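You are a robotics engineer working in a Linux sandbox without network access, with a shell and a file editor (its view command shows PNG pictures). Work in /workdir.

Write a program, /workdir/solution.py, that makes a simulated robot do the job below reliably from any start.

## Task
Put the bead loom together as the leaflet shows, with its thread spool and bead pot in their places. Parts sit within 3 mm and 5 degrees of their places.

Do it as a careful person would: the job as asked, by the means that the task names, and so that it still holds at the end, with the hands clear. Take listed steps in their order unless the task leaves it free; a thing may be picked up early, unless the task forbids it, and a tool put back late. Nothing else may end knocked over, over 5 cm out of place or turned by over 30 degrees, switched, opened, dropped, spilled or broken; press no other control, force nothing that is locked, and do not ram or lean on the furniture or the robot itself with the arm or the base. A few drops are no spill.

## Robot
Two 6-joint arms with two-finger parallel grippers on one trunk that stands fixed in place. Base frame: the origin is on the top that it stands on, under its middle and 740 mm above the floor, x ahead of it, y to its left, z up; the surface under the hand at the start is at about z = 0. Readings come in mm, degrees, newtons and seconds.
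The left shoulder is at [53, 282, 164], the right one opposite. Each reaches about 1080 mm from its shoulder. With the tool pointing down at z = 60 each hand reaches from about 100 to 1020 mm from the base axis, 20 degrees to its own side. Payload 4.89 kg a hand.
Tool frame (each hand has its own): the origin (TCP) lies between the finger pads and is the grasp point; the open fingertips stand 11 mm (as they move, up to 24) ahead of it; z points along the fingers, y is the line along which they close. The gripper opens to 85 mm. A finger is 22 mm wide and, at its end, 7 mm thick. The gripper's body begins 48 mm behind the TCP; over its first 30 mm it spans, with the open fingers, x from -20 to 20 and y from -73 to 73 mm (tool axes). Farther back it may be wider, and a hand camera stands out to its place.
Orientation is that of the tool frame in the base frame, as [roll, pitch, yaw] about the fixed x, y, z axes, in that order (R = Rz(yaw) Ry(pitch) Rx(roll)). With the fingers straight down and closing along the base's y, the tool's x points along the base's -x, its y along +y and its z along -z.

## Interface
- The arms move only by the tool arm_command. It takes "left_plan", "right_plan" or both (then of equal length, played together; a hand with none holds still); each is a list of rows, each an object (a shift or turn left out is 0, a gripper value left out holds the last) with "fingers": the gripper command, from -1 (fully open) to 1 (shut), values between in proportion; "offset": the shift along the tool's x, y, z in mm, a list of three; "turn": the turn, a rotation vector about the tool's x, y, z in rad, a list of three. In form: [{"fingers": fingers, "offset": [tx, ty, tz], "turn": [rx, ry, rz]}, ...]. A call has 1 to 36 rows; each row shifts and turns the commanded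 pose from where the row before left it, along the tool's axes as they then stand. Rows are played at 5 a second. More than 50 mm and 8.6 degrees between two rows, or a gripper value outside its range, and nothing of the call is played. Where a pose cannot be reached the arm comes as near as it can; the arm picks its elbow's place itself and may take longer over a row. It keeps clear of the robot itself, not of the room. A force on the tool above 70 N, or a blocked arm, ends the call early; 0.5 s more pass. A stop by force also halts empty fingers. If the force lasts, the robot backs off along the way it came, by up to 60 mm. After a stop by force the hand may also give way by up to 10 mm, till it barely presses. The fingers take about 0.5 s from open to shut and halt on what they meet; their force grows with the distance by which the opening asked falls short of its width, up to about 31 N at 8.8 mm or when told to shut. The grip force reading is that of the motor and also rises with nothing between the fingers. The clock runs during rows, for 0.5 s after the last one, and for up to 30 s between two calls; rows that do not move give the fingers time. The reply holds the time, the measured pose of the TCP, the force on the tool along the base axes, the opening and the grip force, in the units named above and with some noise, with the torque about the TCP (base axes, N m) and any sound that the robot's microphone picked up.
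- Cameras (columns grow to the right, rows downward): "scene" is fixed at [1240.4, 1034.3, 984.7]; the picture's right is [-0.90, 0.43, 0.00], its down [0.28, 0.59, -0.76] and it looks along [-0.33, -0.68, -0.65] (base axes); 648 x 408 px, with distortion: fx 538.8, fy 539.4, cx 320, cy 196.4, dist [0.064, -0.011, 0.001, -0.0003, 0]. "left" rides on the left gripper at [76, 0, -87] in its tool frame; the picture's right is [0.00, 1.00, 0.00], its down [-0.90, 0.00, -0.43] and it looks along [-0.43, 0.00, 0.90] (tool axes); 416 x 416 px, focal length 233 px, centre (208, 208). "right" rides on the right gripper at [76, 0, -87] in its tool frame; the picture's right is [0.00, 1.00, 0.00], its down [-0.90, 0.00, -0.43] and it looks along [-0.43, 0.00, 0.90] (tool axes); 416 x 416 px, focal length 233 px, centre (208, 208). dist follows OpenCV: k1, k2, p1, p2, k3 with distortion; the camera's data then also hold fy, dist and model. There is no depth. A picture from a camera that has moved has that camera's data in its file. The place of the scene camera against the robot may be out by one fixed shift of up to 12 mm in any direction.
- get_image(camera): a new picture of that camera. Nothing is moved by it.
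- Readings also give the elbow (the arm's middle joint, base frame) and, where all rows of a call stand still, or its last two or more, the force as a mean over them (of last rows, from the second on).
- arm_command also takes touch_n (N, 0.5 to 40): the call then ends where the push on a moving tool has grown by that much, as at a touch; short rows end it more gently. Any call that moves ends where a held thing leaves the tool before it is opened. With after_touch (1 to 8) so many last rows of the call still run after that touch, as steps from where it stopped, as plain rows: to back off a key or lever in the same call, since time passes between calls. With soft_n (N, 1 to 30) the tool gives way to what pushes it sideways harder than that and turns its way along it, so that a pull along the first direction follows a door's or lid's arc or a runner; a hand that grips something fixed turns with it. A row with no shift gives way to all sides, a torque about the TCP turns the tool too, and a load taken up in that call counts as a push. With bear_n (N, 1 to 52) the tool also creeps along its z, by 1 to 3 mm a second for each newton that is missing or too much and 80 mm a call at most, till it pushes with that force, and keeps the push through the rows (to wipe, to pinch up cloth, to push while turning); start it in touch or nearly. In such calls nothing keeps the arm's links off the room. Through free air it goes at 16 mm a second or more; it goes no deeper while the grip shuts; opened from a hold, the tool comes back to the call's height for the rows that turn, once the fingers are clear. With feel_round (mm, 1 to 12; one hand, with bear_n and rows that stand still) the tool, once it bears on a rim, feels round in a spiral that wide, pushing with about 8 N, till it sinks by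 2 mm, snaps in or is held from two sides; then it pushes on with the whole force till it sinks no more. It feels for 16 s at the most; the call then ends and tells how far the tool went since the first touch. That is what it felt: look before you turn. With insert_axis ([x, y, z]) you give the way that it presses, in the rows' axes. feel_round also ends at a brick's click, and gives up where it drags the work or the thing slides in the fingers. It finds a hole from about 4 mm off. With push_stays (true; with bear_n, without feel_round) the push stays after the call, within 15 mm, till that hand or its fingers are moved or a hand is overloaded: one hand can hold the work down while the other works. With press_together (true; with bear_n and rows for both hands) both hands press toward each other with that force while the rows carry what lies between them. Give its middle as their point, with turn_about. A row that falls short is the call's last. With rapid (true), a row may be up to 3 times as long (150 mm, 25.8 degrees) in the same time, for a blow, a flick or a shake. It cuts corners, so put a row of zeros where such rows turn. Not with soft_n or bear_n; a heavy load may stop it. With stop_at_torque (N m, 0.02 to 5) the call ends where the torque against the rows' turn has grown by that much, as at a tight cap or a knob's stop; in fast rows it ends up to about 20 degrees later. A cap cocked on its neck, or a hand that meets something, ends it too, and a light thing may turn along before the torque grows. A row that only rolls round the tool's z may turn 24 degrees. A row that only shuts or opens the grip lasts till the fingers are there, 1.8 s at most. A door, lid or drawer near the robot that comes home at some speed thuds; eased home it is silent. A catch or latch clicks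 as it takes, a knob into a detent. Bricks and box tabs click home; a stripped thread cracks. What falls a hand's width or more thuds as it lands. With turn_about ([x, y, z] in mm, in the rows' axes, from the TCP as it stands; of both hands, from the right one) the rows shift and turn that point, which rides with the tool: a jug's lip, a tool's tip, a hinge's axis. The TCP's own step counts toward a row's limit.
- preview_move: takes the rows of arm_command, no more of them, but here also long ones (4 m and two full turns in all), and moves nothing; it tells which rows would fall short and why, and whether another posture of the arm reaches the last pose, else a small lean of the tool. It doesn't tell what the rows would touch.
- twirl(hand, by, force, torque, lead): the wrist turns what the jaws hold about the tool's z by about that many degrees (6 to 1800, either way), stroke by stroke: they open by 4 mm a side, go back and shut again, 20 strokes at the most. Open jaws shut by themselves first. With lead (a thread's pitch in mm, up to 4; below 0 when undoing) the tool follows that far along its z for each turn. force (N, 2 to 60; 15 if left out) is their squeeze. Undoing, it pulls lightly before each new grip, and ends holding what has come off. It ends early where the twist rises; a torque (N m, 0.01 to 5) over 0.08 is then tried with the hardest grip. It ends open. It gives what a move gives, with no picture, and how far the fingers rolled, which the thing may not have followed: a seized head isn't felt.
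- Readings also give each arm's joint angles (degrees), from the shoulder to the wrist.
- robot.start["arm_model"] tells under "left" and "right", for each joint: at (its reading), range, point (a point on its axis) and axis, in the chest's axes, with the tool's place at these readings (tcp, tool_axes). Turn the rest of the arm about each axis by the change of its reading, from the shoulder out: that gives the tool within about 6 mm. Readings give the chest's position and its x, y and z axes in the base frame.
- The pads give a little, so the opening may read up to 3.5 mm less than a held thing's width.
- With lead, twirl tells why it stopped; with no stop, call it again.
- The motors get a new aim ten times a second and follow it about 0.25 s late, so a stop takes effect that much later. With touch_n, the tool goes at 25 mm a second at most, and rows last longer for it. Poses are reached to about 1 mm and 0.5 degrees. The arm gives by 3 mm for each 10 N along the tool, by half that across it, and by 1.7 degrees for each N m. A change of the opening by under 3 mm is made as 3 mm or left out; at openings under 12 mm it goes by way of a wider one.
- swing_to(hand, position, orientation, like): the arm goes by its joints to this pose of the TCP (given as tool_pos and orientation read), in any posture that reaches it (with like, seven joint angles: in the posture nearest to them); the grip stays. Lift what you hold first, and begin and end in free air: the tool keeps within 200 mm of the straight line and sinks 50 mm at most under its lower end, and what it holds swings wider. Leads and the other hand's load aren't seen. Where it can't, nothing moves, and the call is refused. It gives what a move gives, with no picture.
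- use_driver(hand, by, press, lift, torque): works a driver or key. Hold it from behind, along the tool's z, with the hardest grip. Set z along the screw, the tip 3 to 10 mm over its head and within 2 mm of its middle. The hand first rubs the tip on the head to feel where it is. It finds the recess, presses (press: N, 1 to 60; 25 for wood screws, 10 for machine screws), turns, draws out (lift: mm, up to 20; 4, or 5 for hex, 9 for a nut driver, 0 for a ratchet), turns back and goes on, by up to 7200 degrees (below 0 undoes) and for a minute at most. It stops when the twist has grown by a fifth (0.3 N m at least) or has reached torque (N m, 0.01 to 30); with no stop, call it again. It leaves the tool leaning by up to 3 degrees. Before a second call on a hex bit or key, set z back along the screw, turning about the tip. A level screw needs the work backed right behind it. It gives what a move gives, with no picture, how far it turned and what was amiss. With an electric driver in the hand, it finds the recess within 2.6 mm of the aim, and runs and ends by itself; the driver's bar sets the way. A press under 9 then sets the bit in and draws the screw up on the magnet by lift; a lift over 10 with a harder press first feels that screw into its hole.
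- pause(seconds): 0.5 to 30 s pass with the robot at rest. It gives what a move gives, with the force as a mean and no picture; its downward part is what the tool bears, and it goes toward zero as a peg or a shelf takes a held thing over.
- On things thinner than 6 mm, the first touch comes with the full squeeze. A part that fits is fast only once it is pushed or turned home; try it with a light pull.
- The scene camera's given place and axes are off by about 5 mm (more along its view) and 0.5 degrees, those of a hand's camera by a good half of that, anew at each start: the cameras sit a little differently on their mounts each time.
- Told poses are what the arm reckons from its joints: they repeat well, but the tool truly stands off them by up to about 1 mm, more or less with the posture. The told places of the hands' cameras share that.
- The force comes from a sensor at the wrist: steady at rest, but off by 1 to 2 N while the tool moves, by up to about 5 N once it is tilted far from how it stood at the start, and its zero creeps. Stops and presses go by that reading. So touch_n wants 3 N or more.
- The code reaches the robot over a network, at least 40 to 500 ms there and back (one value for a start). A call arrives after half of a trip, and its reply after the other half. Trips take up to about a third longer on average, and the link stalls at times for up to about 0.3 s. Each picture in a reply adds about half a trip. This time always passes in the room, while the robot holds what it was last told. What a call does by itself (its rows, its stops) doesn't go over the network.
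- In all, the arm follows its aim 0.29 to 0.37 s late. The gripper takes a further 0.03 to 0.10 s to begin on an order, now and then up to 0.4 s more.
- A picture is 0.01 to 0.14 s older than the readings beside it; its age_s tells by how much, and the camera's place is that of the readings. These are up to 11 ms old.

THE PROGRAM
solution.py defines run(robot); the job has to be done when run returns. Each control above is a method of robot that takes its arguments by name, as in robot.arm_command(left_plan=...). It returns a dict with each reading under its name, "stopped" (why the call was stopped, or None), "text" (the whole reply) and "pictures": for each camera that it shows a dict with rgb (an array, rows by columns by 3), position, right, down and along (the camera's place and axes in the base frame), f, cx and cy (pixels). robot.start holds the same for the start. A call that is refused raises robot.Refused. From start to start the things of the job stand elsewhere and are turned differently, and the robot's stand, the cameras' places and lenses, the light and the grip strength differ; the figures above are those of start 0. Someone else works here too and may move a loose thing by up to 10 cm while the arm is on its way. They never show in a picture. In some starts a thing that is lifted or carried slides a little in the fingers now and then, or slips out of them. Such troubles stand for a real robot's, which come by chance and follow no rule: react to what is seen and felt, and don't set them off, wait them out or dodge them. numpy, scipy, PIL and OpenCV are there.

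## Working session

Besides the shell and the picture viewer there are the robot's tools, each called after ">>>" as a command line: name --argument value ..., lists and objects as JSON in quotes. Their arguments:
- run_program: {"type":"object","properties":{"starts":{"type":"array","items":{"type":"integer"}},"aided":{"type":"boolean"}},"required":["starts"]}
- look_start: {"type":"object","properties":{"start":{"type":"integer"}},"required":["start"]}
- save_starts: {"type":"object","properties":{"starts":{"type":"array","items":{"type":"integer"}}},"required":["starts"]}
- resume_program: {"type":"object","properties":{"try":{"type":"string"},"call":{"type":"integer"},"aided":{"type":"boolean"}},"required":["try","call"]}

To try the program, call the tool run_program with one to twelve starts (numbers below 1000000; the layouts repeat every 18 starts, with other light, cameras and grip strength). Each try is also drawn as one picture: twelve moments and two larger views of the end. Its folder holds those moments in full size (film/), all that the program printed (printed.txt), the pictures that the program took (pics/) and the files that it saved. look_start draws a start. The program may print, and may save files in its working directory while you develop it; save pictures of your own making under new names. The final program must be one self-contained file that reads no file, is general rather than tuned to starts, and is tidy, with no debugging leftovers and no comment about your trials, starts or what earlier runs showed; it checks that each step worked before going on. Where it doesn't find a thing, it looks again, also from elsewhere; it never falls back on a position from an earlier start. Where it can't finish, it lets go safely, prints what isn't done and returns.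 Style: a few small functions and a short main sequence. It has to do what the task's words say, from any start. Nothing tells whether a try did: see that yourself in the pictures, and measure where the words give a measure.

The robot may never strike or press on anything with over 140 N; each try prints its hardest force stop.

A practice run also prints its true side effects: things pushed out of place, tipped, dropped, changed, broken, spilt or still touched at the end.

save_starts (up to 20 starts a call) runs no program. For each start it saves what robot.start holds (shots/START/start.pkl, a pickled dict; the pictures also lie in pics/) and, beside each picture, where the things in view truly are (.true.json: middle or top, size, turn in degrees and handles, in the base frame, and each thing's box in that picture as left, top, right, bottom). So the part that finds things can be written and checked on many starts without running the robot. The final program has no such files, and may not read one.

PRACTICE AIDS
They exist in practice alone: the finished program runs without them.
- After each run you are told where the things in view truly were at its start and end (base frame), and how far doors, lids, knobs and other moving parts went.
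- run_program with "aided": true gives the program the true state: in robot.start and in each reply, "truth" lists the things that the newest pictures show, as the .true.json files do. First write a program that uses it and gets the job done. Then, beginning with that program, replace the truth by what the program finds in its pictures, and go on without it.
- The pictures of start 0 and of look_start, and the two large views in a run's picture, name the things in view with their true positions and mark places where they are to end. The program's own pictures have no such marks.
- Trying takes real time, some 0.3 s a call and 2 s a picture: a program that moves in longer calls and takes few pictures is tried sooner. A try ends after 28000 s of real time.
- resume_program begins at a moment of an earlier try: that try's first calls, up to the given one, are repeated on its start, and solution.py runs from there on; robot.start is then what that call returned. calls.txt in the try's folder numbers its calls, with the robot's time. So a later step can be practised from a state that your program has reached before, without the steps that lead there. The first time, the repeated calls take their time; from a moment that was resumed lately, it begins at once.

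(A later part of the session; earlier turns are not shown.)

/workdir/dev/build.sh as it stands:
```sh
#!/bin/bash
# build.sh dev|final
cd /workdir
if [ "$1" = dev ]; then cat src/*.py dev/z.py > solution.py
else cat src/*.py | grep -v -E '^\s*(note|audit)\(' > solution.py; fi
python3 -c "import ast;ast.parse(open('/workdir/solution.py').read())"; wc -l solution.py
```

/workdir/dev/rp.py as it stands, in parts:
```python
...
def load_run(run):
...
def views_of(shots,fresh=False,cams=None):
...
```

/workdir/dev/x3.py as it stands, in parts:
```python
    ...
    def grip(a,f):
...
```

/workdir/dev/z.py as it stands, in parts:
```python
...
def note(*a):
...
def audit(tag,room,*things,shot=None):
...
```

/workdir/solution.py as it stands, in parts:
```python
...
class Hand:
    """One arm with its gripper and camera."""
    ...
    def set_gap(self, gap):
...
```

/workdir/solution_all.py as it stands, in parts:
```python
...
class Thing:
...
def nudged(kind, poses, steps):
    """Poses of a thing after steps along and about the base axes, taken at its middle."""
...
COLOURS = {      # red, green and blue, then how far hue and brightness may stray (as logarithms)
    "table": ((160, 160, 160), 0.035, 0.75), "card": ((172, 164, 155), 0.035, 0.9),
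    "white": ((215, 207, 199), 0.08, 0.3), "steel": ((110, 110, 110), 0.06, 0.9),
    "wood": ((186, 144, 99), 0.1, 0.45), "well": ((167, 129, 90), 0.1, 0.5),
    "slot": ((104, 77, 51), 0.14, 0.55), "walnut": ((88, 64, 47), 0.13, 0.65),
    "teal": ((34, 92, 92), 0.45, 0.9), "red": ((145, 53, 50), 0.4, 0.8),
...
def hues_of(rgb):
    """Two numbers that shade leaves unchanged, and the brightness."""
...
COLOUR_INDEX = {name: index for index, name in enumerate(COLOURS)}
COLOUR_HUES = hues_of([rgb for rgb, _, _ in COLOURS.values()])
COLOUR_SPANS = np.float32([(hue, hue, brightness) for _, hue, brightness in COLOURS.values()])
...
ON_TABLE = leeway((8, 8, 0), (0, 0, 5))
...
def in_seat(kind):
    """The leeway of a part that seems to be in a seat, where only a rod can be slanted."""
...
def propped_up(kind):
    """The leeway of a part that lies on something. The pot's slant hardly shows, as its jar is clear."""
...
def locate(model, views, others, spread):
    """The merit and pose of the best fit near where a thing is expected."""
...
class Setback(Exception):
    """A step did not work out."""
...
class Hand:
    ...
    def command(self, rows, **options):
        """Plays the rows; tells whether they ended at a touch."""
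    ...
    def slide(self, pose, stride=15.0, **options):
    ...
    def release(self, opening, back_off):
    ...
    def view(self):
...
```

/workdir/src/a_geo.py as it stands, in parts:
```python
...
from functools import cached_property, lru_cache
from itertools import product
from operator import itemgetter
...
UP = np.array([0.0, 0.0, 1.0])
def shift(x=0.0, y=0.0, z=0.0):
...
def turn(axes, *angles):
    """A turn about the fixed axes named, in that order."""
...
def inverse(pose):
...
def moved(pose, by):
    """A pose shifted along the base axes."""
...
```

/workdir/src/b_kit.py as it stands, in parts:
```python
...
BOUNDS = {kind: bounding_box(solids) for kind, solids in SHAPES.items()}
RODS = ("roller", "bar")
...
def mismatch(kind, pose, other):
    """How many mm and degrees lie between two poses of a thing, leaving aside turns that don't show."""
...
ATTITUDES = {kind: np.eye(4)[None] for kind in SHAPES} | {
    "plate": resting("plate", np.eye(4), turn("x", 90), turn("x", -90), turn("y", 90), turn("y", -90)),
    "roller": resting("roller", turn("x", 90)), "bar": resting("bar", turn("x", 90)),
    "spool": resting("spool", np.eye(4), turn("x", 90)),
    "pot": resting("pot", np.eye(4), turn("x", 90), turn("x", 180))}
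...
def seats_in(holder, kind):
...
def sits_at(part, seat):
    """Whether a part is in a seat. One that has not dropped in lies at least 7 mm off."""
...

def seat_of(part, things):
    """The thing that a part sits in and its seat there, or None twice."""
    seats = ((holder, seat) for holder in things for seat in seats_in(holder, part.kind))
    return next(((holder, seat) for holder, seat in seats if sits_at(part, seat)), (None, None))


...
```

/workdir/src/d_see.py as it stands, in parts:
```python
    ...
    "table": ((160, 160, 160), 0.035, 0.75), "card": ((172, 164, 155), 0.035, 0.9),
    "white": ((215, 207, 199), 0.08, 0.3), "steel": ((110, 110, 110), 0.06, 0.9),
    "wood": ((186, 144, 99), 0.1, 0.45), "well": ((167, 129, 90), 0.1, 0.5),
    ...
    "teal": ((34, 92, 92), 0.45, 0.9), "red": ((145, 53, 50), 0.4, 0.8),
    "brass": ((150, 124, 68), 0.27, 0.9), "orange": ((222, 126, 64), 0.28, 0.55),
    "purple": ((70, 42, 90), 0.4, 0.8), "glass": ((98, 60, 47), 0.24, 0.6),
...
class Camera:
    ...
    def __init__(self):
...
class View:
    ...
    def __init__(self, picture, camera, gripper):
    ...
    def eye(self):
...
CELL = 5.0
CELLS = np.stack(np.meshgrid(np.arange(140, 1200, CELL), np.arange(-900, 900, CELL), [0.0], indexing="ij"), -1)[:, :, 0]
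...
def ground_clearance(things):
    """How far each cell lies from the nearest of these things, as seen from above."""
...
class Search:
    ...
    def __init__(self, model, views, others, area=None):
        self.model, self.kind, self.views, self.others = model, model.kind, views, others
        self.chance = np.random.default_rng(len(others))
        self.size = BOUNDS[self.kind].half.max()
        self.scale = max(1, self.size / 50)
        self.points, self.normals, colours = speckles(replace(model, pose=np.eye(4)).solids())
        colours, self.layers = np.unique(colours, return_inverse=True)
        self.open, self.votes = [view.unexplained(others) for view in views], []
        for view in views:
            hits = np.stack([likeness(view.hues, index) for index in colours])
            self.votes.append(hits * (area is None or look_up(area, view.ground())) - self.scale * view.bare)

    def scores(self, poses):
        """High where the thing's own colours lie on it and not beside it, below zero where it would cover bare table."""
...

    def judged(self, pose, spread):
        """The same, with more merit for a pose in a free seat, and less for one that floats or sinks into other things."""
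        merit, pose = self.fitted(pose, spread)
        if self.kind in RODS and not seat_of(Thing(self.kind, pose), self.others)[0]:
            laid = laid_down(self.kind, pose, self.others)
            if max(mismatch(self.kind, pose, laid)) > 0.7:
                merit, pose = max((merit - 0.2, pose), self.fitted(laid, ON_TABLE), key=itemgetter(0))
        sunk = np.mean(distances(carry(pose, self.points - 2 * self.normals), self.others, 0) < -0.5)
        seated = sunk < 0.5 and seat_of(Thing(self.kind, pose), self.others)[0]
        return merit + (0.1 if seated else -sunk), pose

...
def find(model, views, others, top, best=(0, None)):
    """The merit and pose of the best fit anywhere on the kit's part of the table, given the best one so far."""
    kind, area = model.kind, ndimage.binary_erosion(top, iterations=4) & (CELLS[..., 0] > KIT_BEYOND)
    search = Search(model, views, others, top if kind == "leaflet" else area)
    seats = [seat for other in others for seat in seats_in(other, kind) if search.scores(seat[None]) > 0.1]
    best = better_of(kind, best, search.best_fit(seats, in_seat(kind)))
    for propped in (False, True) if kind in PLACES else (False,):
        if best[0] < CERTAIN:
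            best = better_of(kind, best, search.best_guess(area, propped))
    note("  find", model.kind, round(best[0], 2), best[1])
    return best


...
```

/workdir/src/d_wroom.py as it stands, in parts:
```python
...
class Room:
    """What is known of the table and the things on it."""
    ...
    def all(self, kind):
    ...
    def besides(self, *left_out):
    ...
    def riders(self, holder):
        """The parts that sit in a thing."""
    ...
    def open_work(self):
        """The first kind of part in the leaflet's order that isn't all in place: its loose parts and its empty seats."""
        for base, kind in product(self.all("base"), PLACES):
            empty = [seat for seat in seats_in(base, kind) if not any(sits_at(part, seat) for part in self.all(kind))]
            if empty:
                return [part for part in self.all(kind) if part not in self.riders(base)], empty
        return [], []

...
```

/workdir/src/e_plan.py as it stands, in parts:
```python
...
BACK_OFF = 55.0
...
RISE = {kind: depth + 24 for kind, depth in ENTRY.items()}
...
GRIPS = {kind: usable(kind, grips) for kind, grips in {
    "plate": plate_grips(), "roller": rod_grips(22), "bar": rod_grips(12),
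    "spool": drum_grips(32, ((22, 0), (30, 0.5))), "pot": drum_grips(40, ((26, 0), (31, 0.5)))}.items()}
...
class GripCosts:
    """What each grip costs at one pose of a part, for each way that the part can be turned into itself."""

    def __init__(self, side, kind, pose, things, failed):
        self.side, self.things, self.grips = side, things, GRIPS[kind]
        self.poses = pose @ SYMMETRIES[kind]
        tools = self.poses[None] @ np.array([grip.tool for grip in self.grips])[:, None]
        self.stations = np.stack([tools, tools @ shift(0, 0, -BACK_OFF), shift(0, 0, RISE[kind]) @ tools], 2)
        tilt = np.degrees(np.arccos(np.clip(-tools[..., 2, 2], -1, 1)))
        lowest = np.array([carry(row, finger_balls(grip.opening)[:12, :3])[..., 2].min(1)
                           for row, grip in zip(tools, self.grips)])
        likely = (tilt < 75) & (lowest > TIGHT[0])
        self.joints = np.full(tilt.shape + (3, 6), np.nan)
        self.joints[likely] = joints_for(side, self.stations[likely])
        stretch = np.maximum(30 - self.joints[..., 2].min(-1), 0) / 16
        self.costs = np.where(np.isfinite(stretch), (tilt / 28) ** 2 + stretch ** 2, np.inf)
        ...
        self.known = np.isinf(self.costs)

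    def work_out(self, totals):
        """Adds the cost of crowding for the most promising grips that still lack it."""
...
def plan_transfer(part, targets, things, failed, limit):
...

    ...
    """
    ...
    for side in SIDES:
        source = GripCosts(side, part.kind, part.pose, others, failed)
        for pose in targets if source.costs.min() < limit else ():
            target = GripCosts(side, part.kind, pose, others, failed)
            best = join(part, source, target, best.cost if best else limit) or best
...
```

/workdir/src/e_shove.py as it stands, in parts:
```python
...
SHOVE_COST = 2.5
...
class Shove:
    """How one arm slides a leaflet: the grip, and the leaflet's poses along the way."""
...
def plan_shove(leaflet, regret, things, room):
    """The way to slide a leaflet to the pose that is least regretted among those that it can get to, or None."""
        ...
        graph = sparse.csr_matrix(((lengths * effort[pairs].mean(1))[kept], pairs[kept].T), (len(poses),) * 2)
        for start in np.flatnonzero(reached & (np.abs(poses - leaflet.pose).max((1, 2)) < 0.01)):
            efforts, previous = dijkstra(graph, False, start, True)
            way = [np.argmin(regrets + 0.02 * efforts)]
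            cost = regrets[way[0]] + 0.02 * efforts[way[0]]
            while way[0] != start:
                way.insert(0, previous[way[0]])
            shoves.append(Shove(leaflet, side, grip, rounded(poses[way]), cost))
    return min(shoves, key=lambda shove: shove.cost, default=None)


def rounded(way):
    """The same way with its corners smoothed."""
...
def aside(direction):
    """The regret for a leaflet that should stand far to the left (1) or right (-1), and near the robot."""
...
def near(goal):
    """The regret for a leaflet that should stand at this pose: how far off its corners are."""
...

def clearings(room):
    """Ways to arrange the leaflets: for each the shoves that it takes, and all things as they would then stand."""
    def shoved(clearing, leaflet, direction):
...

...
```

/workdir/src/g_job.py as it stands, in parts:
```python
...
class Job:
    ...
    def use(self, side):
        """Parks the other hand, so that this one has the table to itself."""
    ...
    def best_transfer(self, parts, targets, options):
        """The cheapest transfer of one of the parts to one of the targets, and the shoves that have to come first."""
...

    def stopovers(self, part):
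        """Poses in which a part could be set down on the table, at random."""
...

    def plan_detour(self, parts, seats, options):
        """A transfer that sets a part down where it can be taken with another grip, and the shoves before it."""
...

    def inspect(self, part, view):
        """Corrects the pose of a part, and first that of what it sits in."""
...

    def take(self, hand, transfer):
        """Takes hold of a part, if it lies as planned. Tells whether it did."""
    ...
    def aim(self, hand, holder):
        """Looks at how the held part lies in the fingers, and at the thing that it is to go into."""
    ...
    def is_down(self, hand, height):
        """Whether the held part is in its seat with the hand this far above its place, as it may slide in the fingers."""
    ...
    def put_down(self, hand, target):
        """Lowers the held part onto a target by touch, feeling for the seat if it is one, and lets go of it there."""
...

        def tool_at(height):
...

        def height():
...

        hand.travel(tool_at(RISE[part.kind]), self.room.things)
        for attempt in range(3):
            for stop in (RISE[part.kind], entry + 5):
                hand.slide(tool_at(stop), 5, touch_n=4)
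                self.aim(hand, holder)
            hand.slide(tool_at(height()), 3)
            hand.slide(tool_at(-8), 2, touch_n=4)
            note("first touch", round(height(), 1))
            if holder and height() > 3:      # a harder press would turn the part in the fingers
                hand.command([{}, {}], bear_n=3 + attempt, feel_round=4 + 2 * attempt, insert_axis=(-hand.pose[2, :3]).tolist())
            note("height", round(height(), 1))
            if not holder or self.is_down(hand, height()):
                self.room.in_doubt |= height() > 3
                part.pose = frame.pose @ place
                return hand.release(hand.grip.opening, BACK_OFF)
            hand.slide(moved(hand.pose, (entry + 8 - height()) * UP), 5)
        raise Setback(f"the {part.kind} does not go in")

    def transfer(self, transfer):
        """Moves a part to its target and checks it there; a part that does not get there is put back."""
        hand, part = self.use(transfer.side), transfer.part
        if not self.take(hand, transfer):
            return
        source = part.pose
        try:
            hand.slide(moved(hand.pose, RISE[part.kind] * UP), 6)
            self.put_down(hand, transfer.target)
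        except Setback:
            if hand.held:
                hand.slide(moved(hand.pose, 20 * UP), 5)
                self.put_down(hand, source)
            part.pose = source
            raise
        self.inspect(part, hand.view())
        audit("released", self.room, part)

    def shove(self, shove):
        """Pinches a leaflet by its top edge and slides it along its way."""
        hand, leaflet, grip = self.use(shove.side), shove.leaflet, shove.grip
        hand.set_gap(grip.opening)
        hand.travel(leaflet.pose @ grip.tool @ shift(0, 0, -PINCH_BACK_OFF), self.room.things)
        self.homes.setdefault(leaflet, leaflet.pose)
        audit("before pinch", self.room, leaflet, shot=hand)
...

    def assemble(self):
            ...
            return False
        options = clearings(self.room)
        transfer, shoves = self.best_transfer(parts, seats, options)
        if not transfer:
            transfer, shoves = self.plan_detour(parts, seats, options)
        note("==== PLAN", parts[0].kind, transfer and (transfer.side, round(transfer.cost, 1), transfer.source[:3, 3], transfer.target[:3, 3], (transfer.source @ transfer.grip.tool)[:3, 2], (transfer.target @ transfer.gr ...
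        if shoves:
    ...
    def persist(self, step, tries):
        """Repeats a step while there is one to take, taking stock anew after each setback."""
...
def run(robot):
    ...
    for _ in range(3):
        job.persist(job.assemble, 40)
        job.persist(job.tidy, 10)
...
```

View /workdir/v/a.png

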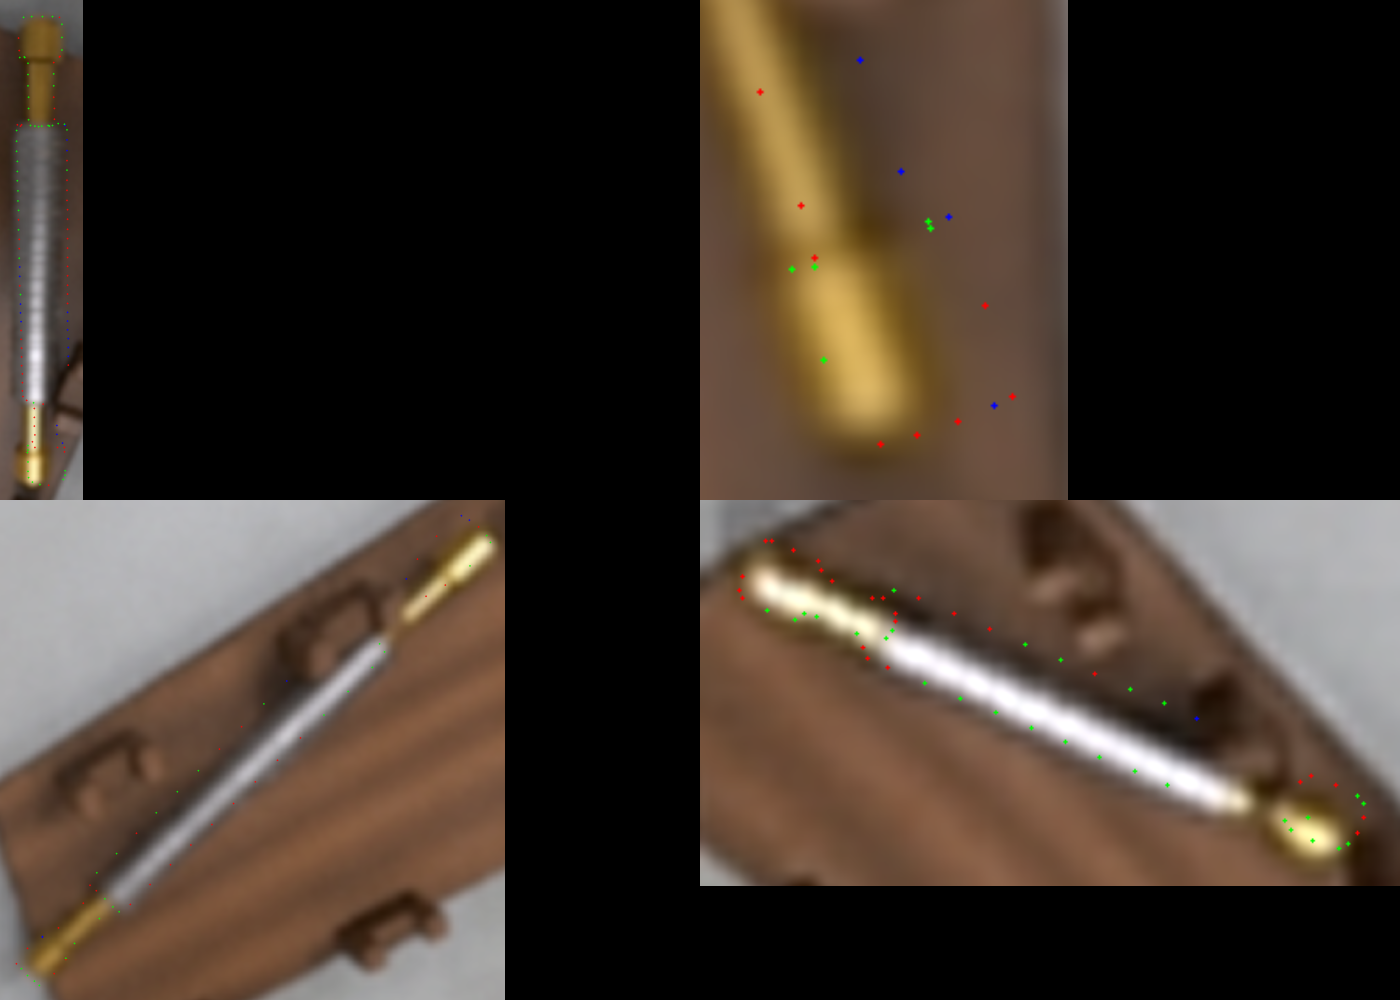

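```bash
cd /workdir && export OMP_NUM_THREADS=1; cat dev/sv.py dev/t1.py; cat > dev/c2.py <<'E'
# bar merits / errors in close-ups and surveys for colour variants
import sys; sys.path.insert(0,'/workdir/dev')
from rp import *
lib.note=lambda *a:None
def setc(name,rgb,h,b):
    COLOURS[name]=(rgb,h,b); i=COLOUR_INDEX[name]; lib.COLOUR_HUES[i]=hues_of(rgb); lib.COLOUR_SPANS[i]=(h,h,b)
exec(sys.argv[1])
rng=np.random.default_rng(0); R={}
for d in sorted(glob.glob('/workdir/runs/01[2-9]*')+glob.glob('/workdir/runs/02*')):
    name=d.split('/')[-1]
    try: S,E=load_run(name)
    except Exception: continue
    if 'things' not in S[0] or not S[0]['truth']: continue
    V=views_of(S); first=True
    for e in E:
        th=[Thing(k,p) for k,p in e['things']]; i=e['shot']-1
        if e['tag']=='survey' and first: first=False; sel=[t for t in th if t.kind=='bar']; vs=V[:i+1]; tr=[t for s in S[:i+1] for t in s['truth']]
        elif e['tag'] in('before grip','released') and th[e['which'][0]].kind=='bar': sel=[th[e['which'][0]]]; vs=[V[i]]; tr=S[i]['truth']
        else: continue
        for bar in sel:
            c=[t for t in tr if t['name']=='steel warp bar' and np.linalg.norm(t['centre']-bar.middle)<15]
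            if not c: continue
            t=c[0]; O=[x for x in th if x is not bar]; z=t['centre'][2]
            sp=in_seat('bar') if z>60 else ON_TABLE if z<6.5 else propped_up('bar')
            start=Thing('bar',nudged('bar',bar.pose,np.r_[rng.normal(size=2)*1.5,0,0,0,rng.normal()*0.02]))
            m,p=locate(start,vs,O,sp); a=(np.degrees(np.arctan2(p[1,2],p[0,2]))-t['yaw']+180)%180-90
            R.setdefault((e['tag'],'rest' if 6.5<z<60 else 'table' if z<60 else 'seat'),[]).append((m,np.linalg.norm(p[:2,3]-t['centre'][:2]),abs(p[2,3]-z),abs(a)))
print(sys.argv[1])
np.set_printoptions(precision=2)
for k,v in sorted(R.items()):
    v=np.array(v); print(' ',k,len(v),'merit',np.sort(v[:,0])[:3],v[:,0].mean().round(2),'err',v[:,1:].mean(0),'max',v[:,1:].max(0))
E
(python3 dev/c2.py "pass" > /tmp/o1 &  python3 dev/c2.py "setc('steel',(75,75,75),0.06,1.1)" > /tmp/o2; wait); cat /tmp/o1 /tmp/o2
```

```text
# stored surveys: (name, views, true things)
import sys; sys.path.insert(0,'/workdir/dev')
from rp import *
import p1
def first_surveys():
    for d in sorted(glob.glob('/workdir/runs/0[1-9][0-9]_*')):
        run=d.split('/')[-1]
        if run<'012': continue
        if run[:3]=='012':
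            S,cams,V,T=p1.survey(run); yield run,V,T
        else:
            S,E=load_run(run); yield run,views_of(S[:14],True),truth_of(S[:14])[0]
def later_surveys(run,step=1):
    S,E=load_run(run); ks=[i for i,e in enumerate(E) if e['tag']=='survey']
    for i in ks[1::step]:
        e=E[i]; sh=[s for s in S[max(e['shot']-14,E[i-1]['shot']):e['shot']] if s['gap']<2 and s['T'][2,3]>290]
        yield i,views_of(sh),truth_of(sh),[Thing(*t) for t in sh[0]['things']]
# survey benchmark: first surveys from scratch, later ones from the belief of the time
import sys; sys.path.insert(0,'/workdir/dev')
from sv import *
M=[]; lib.note=lambda *a: M.append(a) if a[0] in('  find','  locate') else None
def report(name,room,T,t0):
    out=[];last=None
    for t in room.things:
        if t.kind!=last: out.append('|'+t.kind[:3]); last=t.kind
        c=[x for x in T if x.kind==t.kind]
        if not c: out.append('?'); continue
        d,a=p1.err(t,T); m=[x for x in M if x[1]==t.kind and x[3] is not None]; m=min(m[::-1],key=lambda x:np.linalg.norm(Thing(t.kind,x[3]).middle-t.middle)//6)[2] if m else 0
        out.append('%.0f:%.0f/%.0f'%(100*m,np.linalg.norm(d),a)+'s'*bool(seat_of(t,room.things)[0])+'!!'*int(np.linalg.norm(d)>6 or a>8))
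    print(name,' '.join(out),room.missing() or '','%.0fs'%(time.time()-t0),flush=True)
def fixz(T,raw):
    for t,r in zip(T,raw):
        if t.kind in('pot','spool'): t.pose[2,3]=r['centre'][2]-r['size'][2]/2
    return T
if sys.argv[1]=='first':
    ims=[]
    for k,(run,V,T) in enumerate(first_surveys()):
        if len(sys.argv)>2 and not eval(sys.argv[2]): continue
        t0=time.time(); M.clear(); room=Room(); room.take_stock(V); report(run[-2:],room,T,t0)
        pickle.dump((room.top,room.ground,[(t.kind,t.pose) for t in room.things]),open(f'/tmp/room{run}.pkl','wb'))
else:
    for run in sys.argv[2:]:
        for i,V,(T,raw),B in later_surveys(run,int(sys.argv[1])):
            t0=time.time(); M.clear(); room=Room(); room.things=B; room.top=table_top(V); room.ground=room.top; room.take_stock(V); report('%s/%d'%(run[-2:],i),room,fixz(T,raw),t0)
pass
  ('before grip', 'rest') 3 merit [0.51 0.66 0.85] 0.68 err [1.63 0.08 0.42] max [2.26 0.18 0.6 ]
  ('before grip', 'table') 22 merit [0.61 0.67 0.69] 0.82 err [1.27 0.   0.46] max [2.31 0.04 1.45]
  ('released', 'seat') 23 merit [0.8  0.85 0.87] 0.93 err [1.48 1.21 0.32] max [2.76 2.66 0.91]
  ('survey', 'rest') 5 merit [0.79 0.83 0.86] 0.87 err [1.5  0.07 0.74] max [2.82 0.16 1.43]
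  ('survey', 'table') 20 merit [0.73 0.78 0.81] 0.87 err [1.28 0.   0.4 ] max [2.85 0.01 1.27]
setc('steel',(75,75,75),0.06,1.1)
  ('before grip', 'rest') 3 merit [0.51 0.56 0.72] 0.6 err [1.66 0.17 0.68] max [2.3  0.48 0.75]
  ('before grip', 'table') 22 merit [0.52 0.57 0.59] 0.7 err [1.24 0.   0.34] max [2.4  0.04 0.73]
  ('released', 'seat') 23 merit [0.71 0.82 0.83] 0.9 err [1.57 1.23 0.32] max [3.44 2.58 0.83]
  ('survey', 'rest') 5 merit [0.73 0.8  0.8 ] 0.81 err [1.48 0.23 0.7 ] max [3.02 0.62 1.34]
  ('survey', 'table') 20 merit [0.72 0.77 0.77] 0.84 err [1.25 0.   0.32] max [3.14 0.01 1.07]
```

```bash
cd /workdir && export OMP_NUM_THREADS=1; (python3 dev/c2.py "setc('steel',(125,125,125),0.08,0.9)" > /tmp/o1 &  python3 dev/c2.py "setc('steel',(100,100,100),0.09,0.85);setc('brass',(150,124,72),0.33,0.9)" > /tmp/o2; wait); cat /tmp/o1 /tmp/o2
```

```text
setc('steel',(125,125,125),0.08,0.9)
  ('before grip', 'rest') 3 merit [0.51 0.67 0.83] 0.67 err [1.79 0.04 1.08] max [2.64 0.05 2.68]
  ('before grip', 'table') 22 merit [0.63 0.68 0.69] 0.82 err [1.26 0.   0.46] max [2.26 0.04 1.43]
  ('released', 'seat') 23 merit [0.74 0.86 0.87] 0.94 err [1.55 1.16 0.31] max [3.06 2.7  0.88]
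  ('survey', 'rest') 5 merit [0.79 0.84 0.87] 0.87 err [1.52 0.13 0.74] max [2.83 0.22 1.64]
  ('survey', 'table') 20 merit [0.73 0.79 0.83] 0.88 err [1.27 0.   0.4 ] max [2.86 0.01 1.25]
setc('steel',(100,100,100),0.09,0.85);setc('brass',(150,124,72),0.33,0.9)
  ('before grip', 'rest') 3 merit [0.54 0.67 0.83] 0.68 err [1.66 0.09 0.28] max [2.33 0.22 0.68]
  ('before grip', 'table') 22 merit [0.6  0.62 0.69] 0.82 err [1.27 0.   0.54] max [2.49 0.04 1.9 ]
  ('released', 'seat') 23 merit [0.81 0.87 0.88] 0.94 err [1.48 1.25 0.34] max [2.88 2.66 1.18]
  ('survey', 'rest') 5 merit [0.82 0.86 0.9 ] 0.91 err [1.41 0.08 0.63] max [2.87 0.18 1.33]
  ('survey', 'table') 20 merit [0.78 0.83 0.87] 0.91 err [1.28 0.   0.39] max [2.87 0.01 1.27]
```

```bash
cd /workdir && export OMP_NUM_THREADS=1; cp -r src /tmp/src_ctx7 && python3 - <<'E'
import re
def sub(f,a,b):
    s=open(f).read(); assert s.count(a)==1,(f,a,s.count(a)); open(f,'w').write(s.replace(a,b))
# free seats
sub('src/b_kit.py','''def seat_of(part, things):''','''def free_seats(kind, holders, things):
    """The seats for this kind of part in the holders that none of the things takes up."""
    return [seat for holder in holders for seat in seats_in(holder, kind)
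            if all(mismatch(kind, thing.pose, seat)[0] > 4.5 for thing in things if thing.kind == kind)]


def seat_of(part, things):''')
sub('src/d_see.py','''        self.chance = np.random.default_rng(len(others))
''','''        self.chance, self.seats = np.random.default_rng(len(others)), free_seats(self.kind, others, others)
''')
sub('src/d_see.py','''    def judged(self, pose, spread):''','''    def is_seated(self, pose):
        return any(sits_at(Thing(self.kind, pose), seat) for seat in self.seats)

    def judged(self, pose, spread):''')
sub('src/d_see.py','''if self.kind in RODS and not seat_of(Thing(self.kind, pose), self.others)[0]:''','''if self.kind in RODS and not self.is_seated(pose):''')
sub('src/d_see.py','''        seated = sunk < 0.5 and seat_of(Thing(self.kind, pose), self.others)[0]
        return merit + (0.1 if seated else -sunk), pose''','''        return merit + (0.1 if self.is_seated(pose) else -sunk), pose''')
sub('src/d_see.py','''[seat for other in others for seat in seats_in(other, kind) if search.scores(seat[None]) > 0.1]''','''[seat for seat in search.seats if search.scores(seat[None]) > 0.1]''')
sub('src/d_see.py','''"steel": ((110, 110, 110), 0.06, 0.9)''','''"steel": ((100, 100, 100), 0.08, 0.85)''')
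sub('src/d_see.py','''"brass": ((150, 124, 68), 0.27, 0.9)''','''"brass": ((150, 124, 72), 0.31, 0.9)''')
# shove planning
sub('src/e_shove.py','''        for start in np.flatnonzero(reached & (np.abs(poses - leaflet.pose).max((1, 2)) < 0.01)):
            efforts, previous = dijkstra(graph, False, start, True)
            way = [np.argmin(regrets + 0.02 * efforts)]
            cost = regrets[way[0]] + 0.02 * efforts[way[0]]
            while way[0] != start:
                way.insert(0, previous[way[0]])
            shoves.append(Shove(leaflet, side, grip, rounded(poses[way]), cost))
''','''        starts = np.flatnonzero(reached & (near(leaflet.pose)(poses) < 25))
        if len(starts):
            efforts, previous, _ = dijkstra(graph, False, starts, True, min_only=True)
            way = [np.argmin(regrets + 0.02 * efforts)]
            cost = regrets[way[0]] + 0.02 * efforts[way[0]]
            while previous[way[0]] >= 0:
                way.insert(0, previous[way[0]])
            shoves.append(Shove(leaflet, side, grip, rounded(np.vstack([[leaflet.pose], poses[way]])), cost))
''')
s=open('src/e_shove.py').read(); i=s.index('def clearings(room):')
s=s[:i]+'''def shoved(clearing, leaflet, regret, room):
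    """The clearing that comes of one more shove, or the same one where that gains little."""
    shoves, things = clearing
    shove = plan_shove(leaflet, regret, things, room)
    if not shove or regret(shove.way[-1]) > regret(leaflet.pose) - 35:
        return clearing
    return shoves + [shove], [Thing("leaflet", shove.way[-1]) if thing is leaflet else thing for thing in things]


def clearings(room, homes):
    """Ways to arrange the leaflets: for each the shoves that it takes, and all things as they would then stand."""
    found = [([], room.things)]
    if room.ground is not None:
        right, left = sorted(room.all("leaflet"), key=lambda leaflet: leaflet.pose[1, 3])
        found += [shoved(found[0], left, aside(1), room), shoved(found[0], right, aside(-1), room)]
        found += [shoved(found[1], right, aside(direction), room) for direction in (-1, 1)]
        found += [shoved(found[0], leaflet, near(home), room) for leaflet, home in homes.items()]
    return list({id(clearing): clearing for clearing in found}.values())
'''
open('src/e_shove.py','w').write(s)
sub('src/g_job.py','options = clearings(self.room)','options = clearings(self.room, self.homes)')
# set-down planning
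sub('src/e_plan.py','''    def __init__(self, side, kind, pose, things, failed):
        self.side, self.things, self.grips = side, things, GRIPS[kind]
''','''    def __init__(self, side, kind, grips, pose, things, failed=()):
        self.side, self.things, self.grips = side, things, grips
''')
sub('src/e_plan.py','GripCosts(side, part.kind, part.pose, others, failed)','GripCosts(side, part.kind, GRIPS[part.kind], part.pose, others, failed)')
sub('src/e_plan.py','GripCosts(side, part.kind, pose, others, failed)','GripCosts(side, part.kind, GRIPS[part.kind], pose, others, failed)')
open('src/e_plan.py','a').write('''

def plan_set_down(side, part, grip, targets, things):
    """The pose at one of the targets in which a held part is set down most easily and nearest by, or None."""
    best, limit = None, np.inf
    for target in targets:
        there = GripCosts(side, part.kind, [grip], target, [thing for thing in things if thing is not part])
        there.work_out(there.costs)
        costs = there.costs[0] + np.linalg.norm(there.poses - part.pose, axis=1) @ [0.5, 0, 0, 0.005]
        if costs.min() < limit:
            best, limit = there.poses[costs.argmin()], costs.min()
    return best
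''')
s=open('src/g_job.py').read()
a=s.index('    def stopovers'); b=s.index('    def inspect')
s=s[:a]+'''    def stopovers(self, part, attitudes):
        """Poses in which a part could be set down on the table, at random."""
        room = self.room
        free = room.top if room.ground is None else room.top & room.ground
        clearance = np.minimum(ground_clearance(room.besides(part)), ndimage.distance_transform_edt(free) * CELL)
        spots = CELLS[(clearance > BOUNDS[part.kind].half.max() + 25) & (np.abs(CELLS[..., 0] - 780) < 130)]
        for spot in self.chance.permutation(spots)[:60]:
            yield shift(*spot) @ turn("z", self.chance.uniform(0, 360)) @ self.chance.choice(attitudes)

    def detours(self, part, seats, options):
        """Transfers that set a part down where another grip can take it to a seat, each with the shoves before it."""
        later = [(shoves, [thing for thing in things if thing is not part]) for shoves, things in options]
        for pose in self.stopovers(part, ATTITUDES[part.kind]):
            there, shoves = self.best_transfer([part], [pose], options)
            onward = there and self.best_transfer([Thing(part.kind, pose)], seats, later)[0]
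            if onward:
                yield replace(there, cost=there.cost + SHOVE_COST * len(shoves) + onward.cost), shoves

'''+s[b:]
s=s.replace('''            transfer, shoves = self.plan_detour(parts, seats, options)
''','''            detours = [detour for part in parts for detour in islice(self.detours(part, seats, options), 5)]
            transfer, shoves = min(detours, key=lambda detour: detour[0].cost, default=(None, []))
''')
a=s.index('        for attempt in range(3):'); b=s.index('    def shove(')
s=s[:a]+'''        for stop in (RISE[part.kind], entry + 5):
            hand.slide(tool_at(stop), 5, touch_n=4)
            self.aim(hand, holder)
        hand.slide(tool_at(height()), 3)
        hand.slide(tool_at(-8), 2, touch_n=4)
        note("first touch", round(height(), 1))
        if holder and height() > 3:      # a harder press would turn the part in the fingers
            hand.command([{}, {}], bear_n=3, feel_round=4, insert_axis=(-hand.pose[2, :3]).tolist())
        note("height", round(height(), 1))
        if holder and not self.is_down(hand, height()):
            raise Setback(f"the {part.kind} does not go in")
        self.room.in_doubt |= height() > 3
        part.pose = frame.pose @ place
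        hand.release(hand.grip.opening, BACK_OFF)

    def set_aside(self, hand, source):
        """Stands the held part on the table, where it comes straight and can be taken afresh; else back at its source."""
        part = hand.held
        hand.slide(moved(hand.pose, 25 * UP), 5)
        spots = self.stopovers(part, ATTITUDES[part.kind][:1])
        spot = plan_set_down(hand.side, part, hand.grip, spots, self.room.things)
        note("==== ASIDE", spot)
        self.put_down(hand, source if spot is None else spot)

    def transfer(self, transfer):
        """Moves a part to its target and checks it there; a part that does not get there is set aside."""
        hand, part = self.use(transfer.side), transfer.part
        if not self.take(hand, transfer):
            return
        source = part.pose
        try:
            hand.slide(moved(hand.pose, RISE[part.kind] * UP), 6)
            self.put_down(hand, transfer.target)
        except Setback:
            if hand.held:
                self.set_aside(hand, source)
            else:
                part.pose = source
            raise
        self.inspect(part, hand.view())
        audit("released", self.room, part)

'''+s[b:]
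s=s.replace('job.persist(job.assemble, 40)','job.persist(job.assemble, 30)')
open('src/g_job.py','w').write(s)
sub('src/a_geo.py','from itertools import product','from itertools import islice, product')
sub('src/d_wroom.py','''            empty = [seat for seat in seats_in(base, kind) if not any(sits_at(part, seat) for part in self.all(kind))]
            if empty:
                return [part for part in self.all(kind) if part not in self.riders(base)], empty
''','''            seated = self.riders(base)
            if empty := free_seats(kind, [base], seated):
                return [part for part in self.all(kind) if part not in seated], empty
''')
E
cat > /tmp/a.py <<'E'
import sys; sys.path.insert(0,'/workdir/dev')
from rp import *
S,E=load_run('020_start77')
sv=[e for e in E if e['tag']=='survey']
room=Room(); room.top=sv[-1]['top']; room.ground=sv[-1]['ground']
room.things=[Thing(k,p) for k,p in sv[-1]['things']]
homes=[p for k,p in sv[0]['things'] if k=='leaflet']
for l,h in zip(room.all('leaflet'),homes):
    s=plan_shove(l,near(h),room.things,room)
    print(s and (s.side,len(s.way),s.cost,near(h)(s.way[-1]),near(l.pose)(s.way[:6])))
# set-down
for run in('020_start78','020_start77'):
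  S,E=load_run(run); sv=[e for e in E if e['tag']=='survey']
  for e in [e for e in E if e['tag']=='aiming'][1::2]:
    s=S[e['shot']-1]; job=Job.__new__(Job); job.room=room; job.chance=np.random.default_rng(0)
    room.top,room.ground=sv[0]['top'],sv[0]['ground']; room.things=[Thing(*t) for t in e['things']]; part=room.things[e['which'][0]]
    hold=inverse(s['T'])@part.pose; g=min(GRIPS[part.kind],key=lambda g:np.abs((hold@g.tool-np.eye(4))/[0.1,.1,.1,3]).max()+g.cost*.01)
    t0=time.time(); p=plan_set_down(s['hand'],part,g,job.stopovers(part,ATTITUDES[part.kind][:1]),room.things)
    print(part.kind,part.pose[:3,3],p is not None and (p[:3,3],(p@g.tool)[:3,2]),'%.1fs'%(time.time()-t0))
E
python3 /tmp/a.py
```

```text
('left', 8, np.float64(2.6847858313863924), np.float64(2.684785831386366), array([0., 0., 0., 0., 0., 0.]))
('left', 39, np.float64(12.134507751365017), np.float64(3.2944356144763334), array([ 0. ,  0.1,  1.4,  8. , 23.3, 45.2]))
plate [ 853.1 -195.4   24.8] (array([ 700., -425.,    0.]), array([ 0.,  0., -1.])) 0.1s
plate [ 847.4 -195.5   25.1] (array([ 700., -425.,    0.]), array([ 0.,  0., -1.])) 0.1s
plate [ 844.  -194.7   24.7] (array([ 700., -425.,    0.]), array([ 0.,  0., -1.])) 0.1s
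plate [ 844.4 -195.3   24.4] (array([ 700., -435.,    0.]), array([ 0. , -0.2, -1. ])) 0.1s
plate [ 762.  -177.3   26.4] (array([ 700., -435.,    0.]), array([ 0.,  0., -1.])) 0.1s
plate [815.   40.   24.6] (array([ 695., -500.,    0.]), array([ 0.,  0., -1.])) 0.1s
plate [896.2  21.6  25.6] (array([725.,  65.,   0.]), array([-0.2,  0.3, -0.9])) 0.1s
spool [ 820.6 -113.    56.8] (array([ 715., -265.,    0.]), array([ 0., -0., -1.])) 0.3s
pot [838.3 -42.   25.3] (array([725.,   0.,   0.]), array([-0. , -0.2, -1. ])) 0.2s
roller [ 798.4 -198.4   79.5] (array([665. , -55. ,  11.5]), array([-0.3, -0.2, -0.9])) 0.2s
roller [857.3  44.8  79.1] (array([710. ,  70. ,  11.5]), array([-0. ,  0.1, -1. ])) 0.3s
bar [850.4  15.8 101.8] (array([705.,  75.,   6.]), array([-0.2, -0.1, -1. ])) 0.2s
bar [ 806.1 -169.6  101. ] (array([785., 220.,   6.]), array([-0.1, -0.2, -1. ])) 0.2s
plate [803.4 -69.2  25.1] (array([715., -85.,   0.]), array([-0.,  0., -1.])) 0.1s
plate [764.4 152.1  25.2] (array([ 710., -200.,    0.]), array([-0.1,  0.3, -0.9])) 0.1s
plate [879.2 -56.5  25.4] (array([ 730., -240.,    0.]), array([ 0.2, -0.1, -1. ])) 0.1s
plate [839.5 164.   24.9] (array([660., 145.,   0.]), array([ 0.3,  0. , -0.9])) 0.1s
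spool [818.8   6.5  56.9] (array([690.,  60.,   0.]), array([ 0., -0., -1.])) 0.2s
pot [807.4  76.9  25.3] (array([680.,  95.,   0.]), array([-0.1,  0.1, -1. ])) 0.3s
roller [794.2 165.   79. ] (array([740. , 270. ,  11.5]), array([ 0.,  0., -1.])) 0.3s
roller [833.9 -84.2  79.2] (array([655. ,  80. ,  11.5]), array([ 0.3,  0.2, -0.9])) 0.4s
bar [799.1 134.7 102.1] (array([735., 270.,   6.]), array([-0.,  0., -1.])) 0.2s
bar [828.2 -54.1 102.2] (array([750., 290.,   6.]), array([-0.3,  0.2, -0.9])) 0.2s
```

```bash
cd /workdir && export OMP_NUM_THREADS=1; python3 - <<'E'
def sub(f,a,b):
    s=open(f).read(); assert s.count(a)==1,(f,a,s.count(a)); open(f,'w').write(s.replace(a,b))
sub('src/g_job.py','''        if holder and not self.is_down(hand, height()):
''','''        if holder and not self.is_down(hand, height()):
            hand.slide(moved(hand.pose, (entry - height() / 2) * UP), 5)
'''.replace("(entry - height() / 2) * UP","entry * UP"))
E
cat > dev/force.py <<'E'

# ---- practice only: exercise the recovery paths
DROPS={'plate':1,'spool':1,'pot':1}; NOGO={'plate':3,'spool':1,'pot':1,'roller':1}
_isdown=Job.is_down
def is_down(self,hand,height):
    k=hand.held.kind; NOGO[k]=NOGO.get(k,0)-1
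    return NOGO[k]!=0 and _isdown(self,hand,height)
Job.is_down=is_down
_follow=Hand.follow
def follow(self,poses,stride,**o):
    if self.held and stride==32:
        k=self.held.kind; DROPS[k]=DROPS.get(k,0)-1
        if DROPS[k]==0:
            _follow(self,poses[:max(2,len(poses)//2)],stride); note('FORCED DROP',k,self.held.pose)
            self.command([{'fingers':-0.6,'offset':[8,8,0]},{'offset':[8,8,0]},{'offset':[8,8,0]},{},{}]); self.set_gap(0)
    return _follow(self,poses,stride,**o)
Hand.follow=follow
E
dev/build.sh dev; cat dev/force.py >> solution.py; (python3 dev/t1.py first "k%2==0" > /tmp/o1 & python3 dev/t1.py first "k%2==1" > /tmp/o2; wait); cat /tmp/o1 /tmp/o2
```

```text
1774 solution.py
Still running in the background as job /tmp/bash_jobs.1000/5b68ea06fc93 (pid 6789).
```

>>> run_program --starts '[80,81,82,83]' --aided true

```text
start 80: the program ran to its end; ended at 2143 s after 798 calls; force stops 0; side effects: none; picture: runs/021_start80/film.png
truly, at the start (base frame, mm): loom base middle [896.0, -28.0, 26.0], turned 176.0 degrees; notched side plate middle [903.0, -289.0, 46.0], turned 15.0 degrees; notched side plate middle [891.0, -244.0, 46.0], turned 15.0 degrees; notched side plate middle [879.0, -200.0, 46.0], turned 15.0 degrees; notched side plate middle [867.0, -156.0, 46.0], turned 15.0 degrees; wooden roller middle [769.0, 248.0, 11.0], turned -132.0 degrees; steel warp bar middle [871.0, 480.0, 6.0], turned -32.0 degrees; wooden roller middle [970.0, 482.0, 11.0], turned -144.0 degrees; steel warp bar middle [712.0, 374.0, 6.0], turned 4.0 degrees; purple thread spool middle [863.0, -413.0, 19.0], turned 34.0 degrees; orange bead pot middle [825.0, 375.0, 18.0], turned -79.0 degrees; jump ring wire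 spool middle [400.0, -670.0, 75.0], turned 180.0 degrees; leaflet middle [554.0, 285.0, 133.0], turned -90.0 degrees; red sorting dish middle [270.0, -810.0, 76.0], turned 180.0 degrees; jar lid middle [500.0, -890.0, 128.0], turned 180.0 degrees; clasp jar middle [500.0, -890.0, 93.0], turned 180.0 degrees
truly, at the end (base frame, mm): loom base middle [897.0, -27.0, 26.0], turned 176.0 degrees; notched side plate middle [788.0, 23.0, 49.0], turned 176.0 degrees; notched side plate middle [782.0, -61.0, 49.0], turned 176.0 degrees; notched side plate middle [1006.0, -76.0, 49.0], turned -4.0 degrees; notched side plate middle [1011.0, 7.0, 49.0], turned -4.0 degrees; wooden roller middle [771.0, -19.0, 56.0], turned 176.0 degrees; steel warp bar middle [802.0, -20.0, 83.0], turned -4.0 degrees; wooden roller middle [1022.0, -35.0, 56.0], turned 176.0 degrees; steel warp bar middle [991.0, -34.0, 83.0], turned 176.0 degrees; purple thread spool middle [933.0, -29.0, 39.0], turned 104.0 degrees; orange bead pot middle [860.0, -24.0, 30.0], turned -157.0 degrees; jump ring wire spool middle [400.0, -670.0, 75.0], turned 180.0 degrees
Setback: the plate slipped out of the fingers.
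Setback: the plate does not go in.
Setback: the spool slipped out of the fingers.
Setback: the spool does not go in.
Setback: the pot slipped out of the fingers.
Setback: the pot does not go in.
Setback: the roller does not go in.
Setback: the roller slipped out of the fingers.
The loom is put together.

start 81: the program ran to its end; ended at 2034 s after 779 calls; force stops 0; side effects: none; picture: runs/021_start81/film.png
truly, at the start (base frame, mm): loom base middle [838.0, 16.0, 26.0], turned 91.0 degrees; notched side plate middle [852.0, -360.0, 46.0], turned 9.0 degrees; notched side plate middle [845.0, -314.0, 46.0], turned 9.0 degrees; notched side plate middle [838.0, -269.0, 46.0], turned 9.0 degrees; notched side plate middle [831.0, -224.0, 46.0], turned 9.0 degrees; wooden roller middle [984.0, 99.0, 11.0], turned 167.0 degrees; steel warp bar middle [841.0, 286.0, 6.0], turned -180.0 degrees; wooden roller middle [970.0, 421.0, 15.0], turned -18.0 degrees; steel warp bar middle [719.0, 292.0, 6.0], turned -7.0 degrees; purple thread spool middle [728.0, 35.0, 19.0], turned -143.0 degrees; orange bead pot middle [970.0, -24.0, 18.0], turned -58.0 degrees; leaflet middle [554.0, 235.0, 133.0], turned -90.0 degrees; leaflet middle [563.0, -232.0, 133.0], turned 81.0 degrees; green gemstone middle [308.0, 324.0, 12.0], turned -90.0 degrees; red gemstone middle [250.0, 272.0, 14.0], turned -90.0 degrees; large stone tray middle [250.0, 272.0, 6.0], turned -90.0 degrees
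truly, at the end (base frame, mm): loom base middle [838.0, 18.0, 26.0], turned 92.0 degrees; notched side plate middle [883.0, -93.0, 49.0], turned -88.0 degrees; notched side plate middle [799.0, -95.0, 49.0], turned -88.0 degrees; notched side plate middle [793.0, 129.0, 49.0], turned 92.0 degrees; notched side plate middle [877.0, 131.0, 49.0], turned 92.0 degrees; wooden roller middle [842.0, -108.0, 56.0], turned -88.0 degrees; steel warp bar middle [836.0, 113.0, 83.0], turned -88.0 degrees; wooden roller middle [835.0, 144.0, 56.0], turned 92.0 degrees; steel warp bar middle [840.0, -77.0, 83.0], turned -88.0 degrees; purple thread spool middle [839.0, -18.0, 39.0], turned -128.0 degrees; orange bead pot middle [838.0, 54.0, 30.0], turned -26.0 degrees; jump ring wire spool middle [400.0, -720.0, 75.0], turned 180.0 degrees
Setback: the plate slipped out of the fingers.
Setback: the plate does not go in.
Setback: the plate does not go in.
Setback: the spool slipped out of the fingers.
Setback: the spool does not go in.
Setback: the pot slipped out of the fingers.
Setback: the pot does not go in.
Setback: the roller does not go in.
The loom is put together.

start 82: the program ran to its end; ended at 1739 s after 730 calls; force stops 0; side effects: none; picture: runs/021_start82/film.png
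truly, at the start (base frame, mm): loom base middle [885.0, -34.0, 26.0], turned -133.0 degrees; notched side plate middle [881.0, -442.0, 46.0], turned -11.0 degrees; notched side plate middle [890.0, -397.0, 46.0], turned -11.0 degrees; notched side plate middle [898.0, -352.0, 46.0], turned -11.0 degrees; notched side plate middle [907.0, -306.0, 46.0], turned -11.0 degrees; wooden roller middle [943.0, 179.0, 22.0], turned 85.0 degrees; steel warp bar middle [959.0, 413.0, 6.0], turned 30.0 degrees; wooden roller middle [770.0, 316.0, 11.0], turned 27.0 degrees; steel warp bar middle [885.0, 289.0, 10.0], turned 38.0 degrees; purple thread spool middle [793.0, -233.0, 19.0], turned 65.0 degrees; orange bead pot middle [704.0, 184.0, 18.0], turned 161.0 degrees; leaflet middle [554.0, 185.0, 133.0], turned -90.0 degrees; jump ring wire spool middle [400.0, -770.0, 75.0], turned -180.0 degrees; roller rest middle [950.0, 248.0, 12.0], turned 85.0 degrees; leaflet middle [518.0, -285.0, 133.0], turned 79.0 degrees
truly, at the end (base frame, mm): loom base middle [882.0, -37.0, 26.0], turned -133.0 degrees; notched side plate middle [774.0, -90.0, 49.0], turned -133.0 degrees; notched side plate middle [836.0, -148.0, 49.0], turned -133.0 degrees; notched side plate middle [927.0, 73.0, 49.0], turned 47.0 degrees; notched side plate middle [989.0, 16.0, 49.0], turned 47.0 degrees; wooden roller middle [967.0, 54.0, 56.0], turned 47.0 degrees; steel warp bar middle [946.0, 33.0, 83.0], turned 47.0 degrees; wooden roller middle [796.0, -130.0, 56.0], turned -133.0 degrees; steel warp bar middle [817.0, -108.0, 83.0], turned -133.0 degrees; purple thread spool middle [906.0, -11.0, 39.0], turned 44.0 degrees; orange bead pot middle [857.0, -64.0, 30.0], turned 5.0 degrees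; jump ring wire spool middle [400.0, -770.0, 75.0], turned -180.0 degrees
Setback: the plate slipped out of the fingers.
Setback: the plate does not go in.
Setback: the spool slipped out of the fingers.
Setback: the spool does not go in.
Setback: the pot slipped out of the fingers.
Setback: the pot does not go in.
Setback: the roller does not go in.
The loom is put together.

start 83: the program ran to its end; ended at 2418 s after 917 calls; force stops 0; side effects: none; picture: runs/021_start83/film.png
truly, at the start (base frame, mm): loom base middle [821.0, -89.0, 26.0], turned 97.0 degrees; notched side plate middle [961.0, -477.0, 46.0], turned 26.0 degrees; notched side plate middle [942.0, -436.0, 46.0], turned 26.0 degrees; notched side plate middle [922.0, -394.0, 46.0], turned 26.0 degrees; notched side plate middle [902.0, -353.0, 46.0], turned 26.0 degrees; wooden roller middle [739.0, 220.0, 11.0], turned -120.0 degrees; steel warp bar middle [934.0, 353.0, 6.0], turned -117.0 degrees; wooden roller middle [989.0, 37.0, 11.0], turned -82.0 degrees; steel warp bar middle [858.0, 210.0, 12.0], turned 49.0 degrees; purple thread spool middle [996.0, -215.0, 19.0], turned -109.0 degrees; orange bead pot middle [804.0, 127.0, 18.0], turned -81.0 degrees; leaflet middle [554.0, 135.0, 133.0], turned -90.0 degrees; leaflet middle [534.0, -322.0, 133.0], turned 91.0 degrees; slotted stand middle [932.0, -415.0, 8.0], turned 116.0 degrees; red gemstone middle [250.0, 172.0, 14.0], turned -90.0 degrees; green gemstone middle [250.0, 227.0, 12.0], turned -90.0 degrees
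truly, at the end (base frame, mm): loom base middle [824.0, -89.0, 26.0], turned 96.0 degrees; notched side plate middle [770.0, 18.0, 49.0], turned 96.0 degrees; notched side plate middle [854.0, 27.0, 49.0], turned 96.0 degrees; notched side plate middle [877.0, -196.0, 49.0], turned -84.0 degrees; notched side plate middle [793.0, -205.0, 49.0], turned -84.0 degrees; wooden roller middle [837.0, -215.0, 56.0], turned 96.0 degrees; steel warp bar middle [813.0, 6.0, 83.0], turned 96.0 degrees; wooden roller middle [811.0, 37.0, 56.0], turned -84.0 degrees; steel warp bar middle [833.0, -184.0, 83.0], turned 96.0 degrees; purple thread spool middle [828.0, -125.0, 39.0], turned -10.0 degrees; orange bead pot middle [820.0, -53.0, 30.0], turned -16.0 degrees
Setback: the right arm stopped in row 5 (right hand): the arm was blocked (upper arm on something outside); the commanded pose is now the measured one.
Setback: the stand is not where it should be.
Setback: the fingers met something on their way to the plate.
Setback: the plate does not go in.
Setback: the plate is not where it should be.
Setback: the spool slipped out of the fingers.
Setback: the spool does not go in.
Setback: the pot slipped out of the fingers.
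Setback: the pot does not go in.
Setback: the roller does not go in.
The loom is put together.
```

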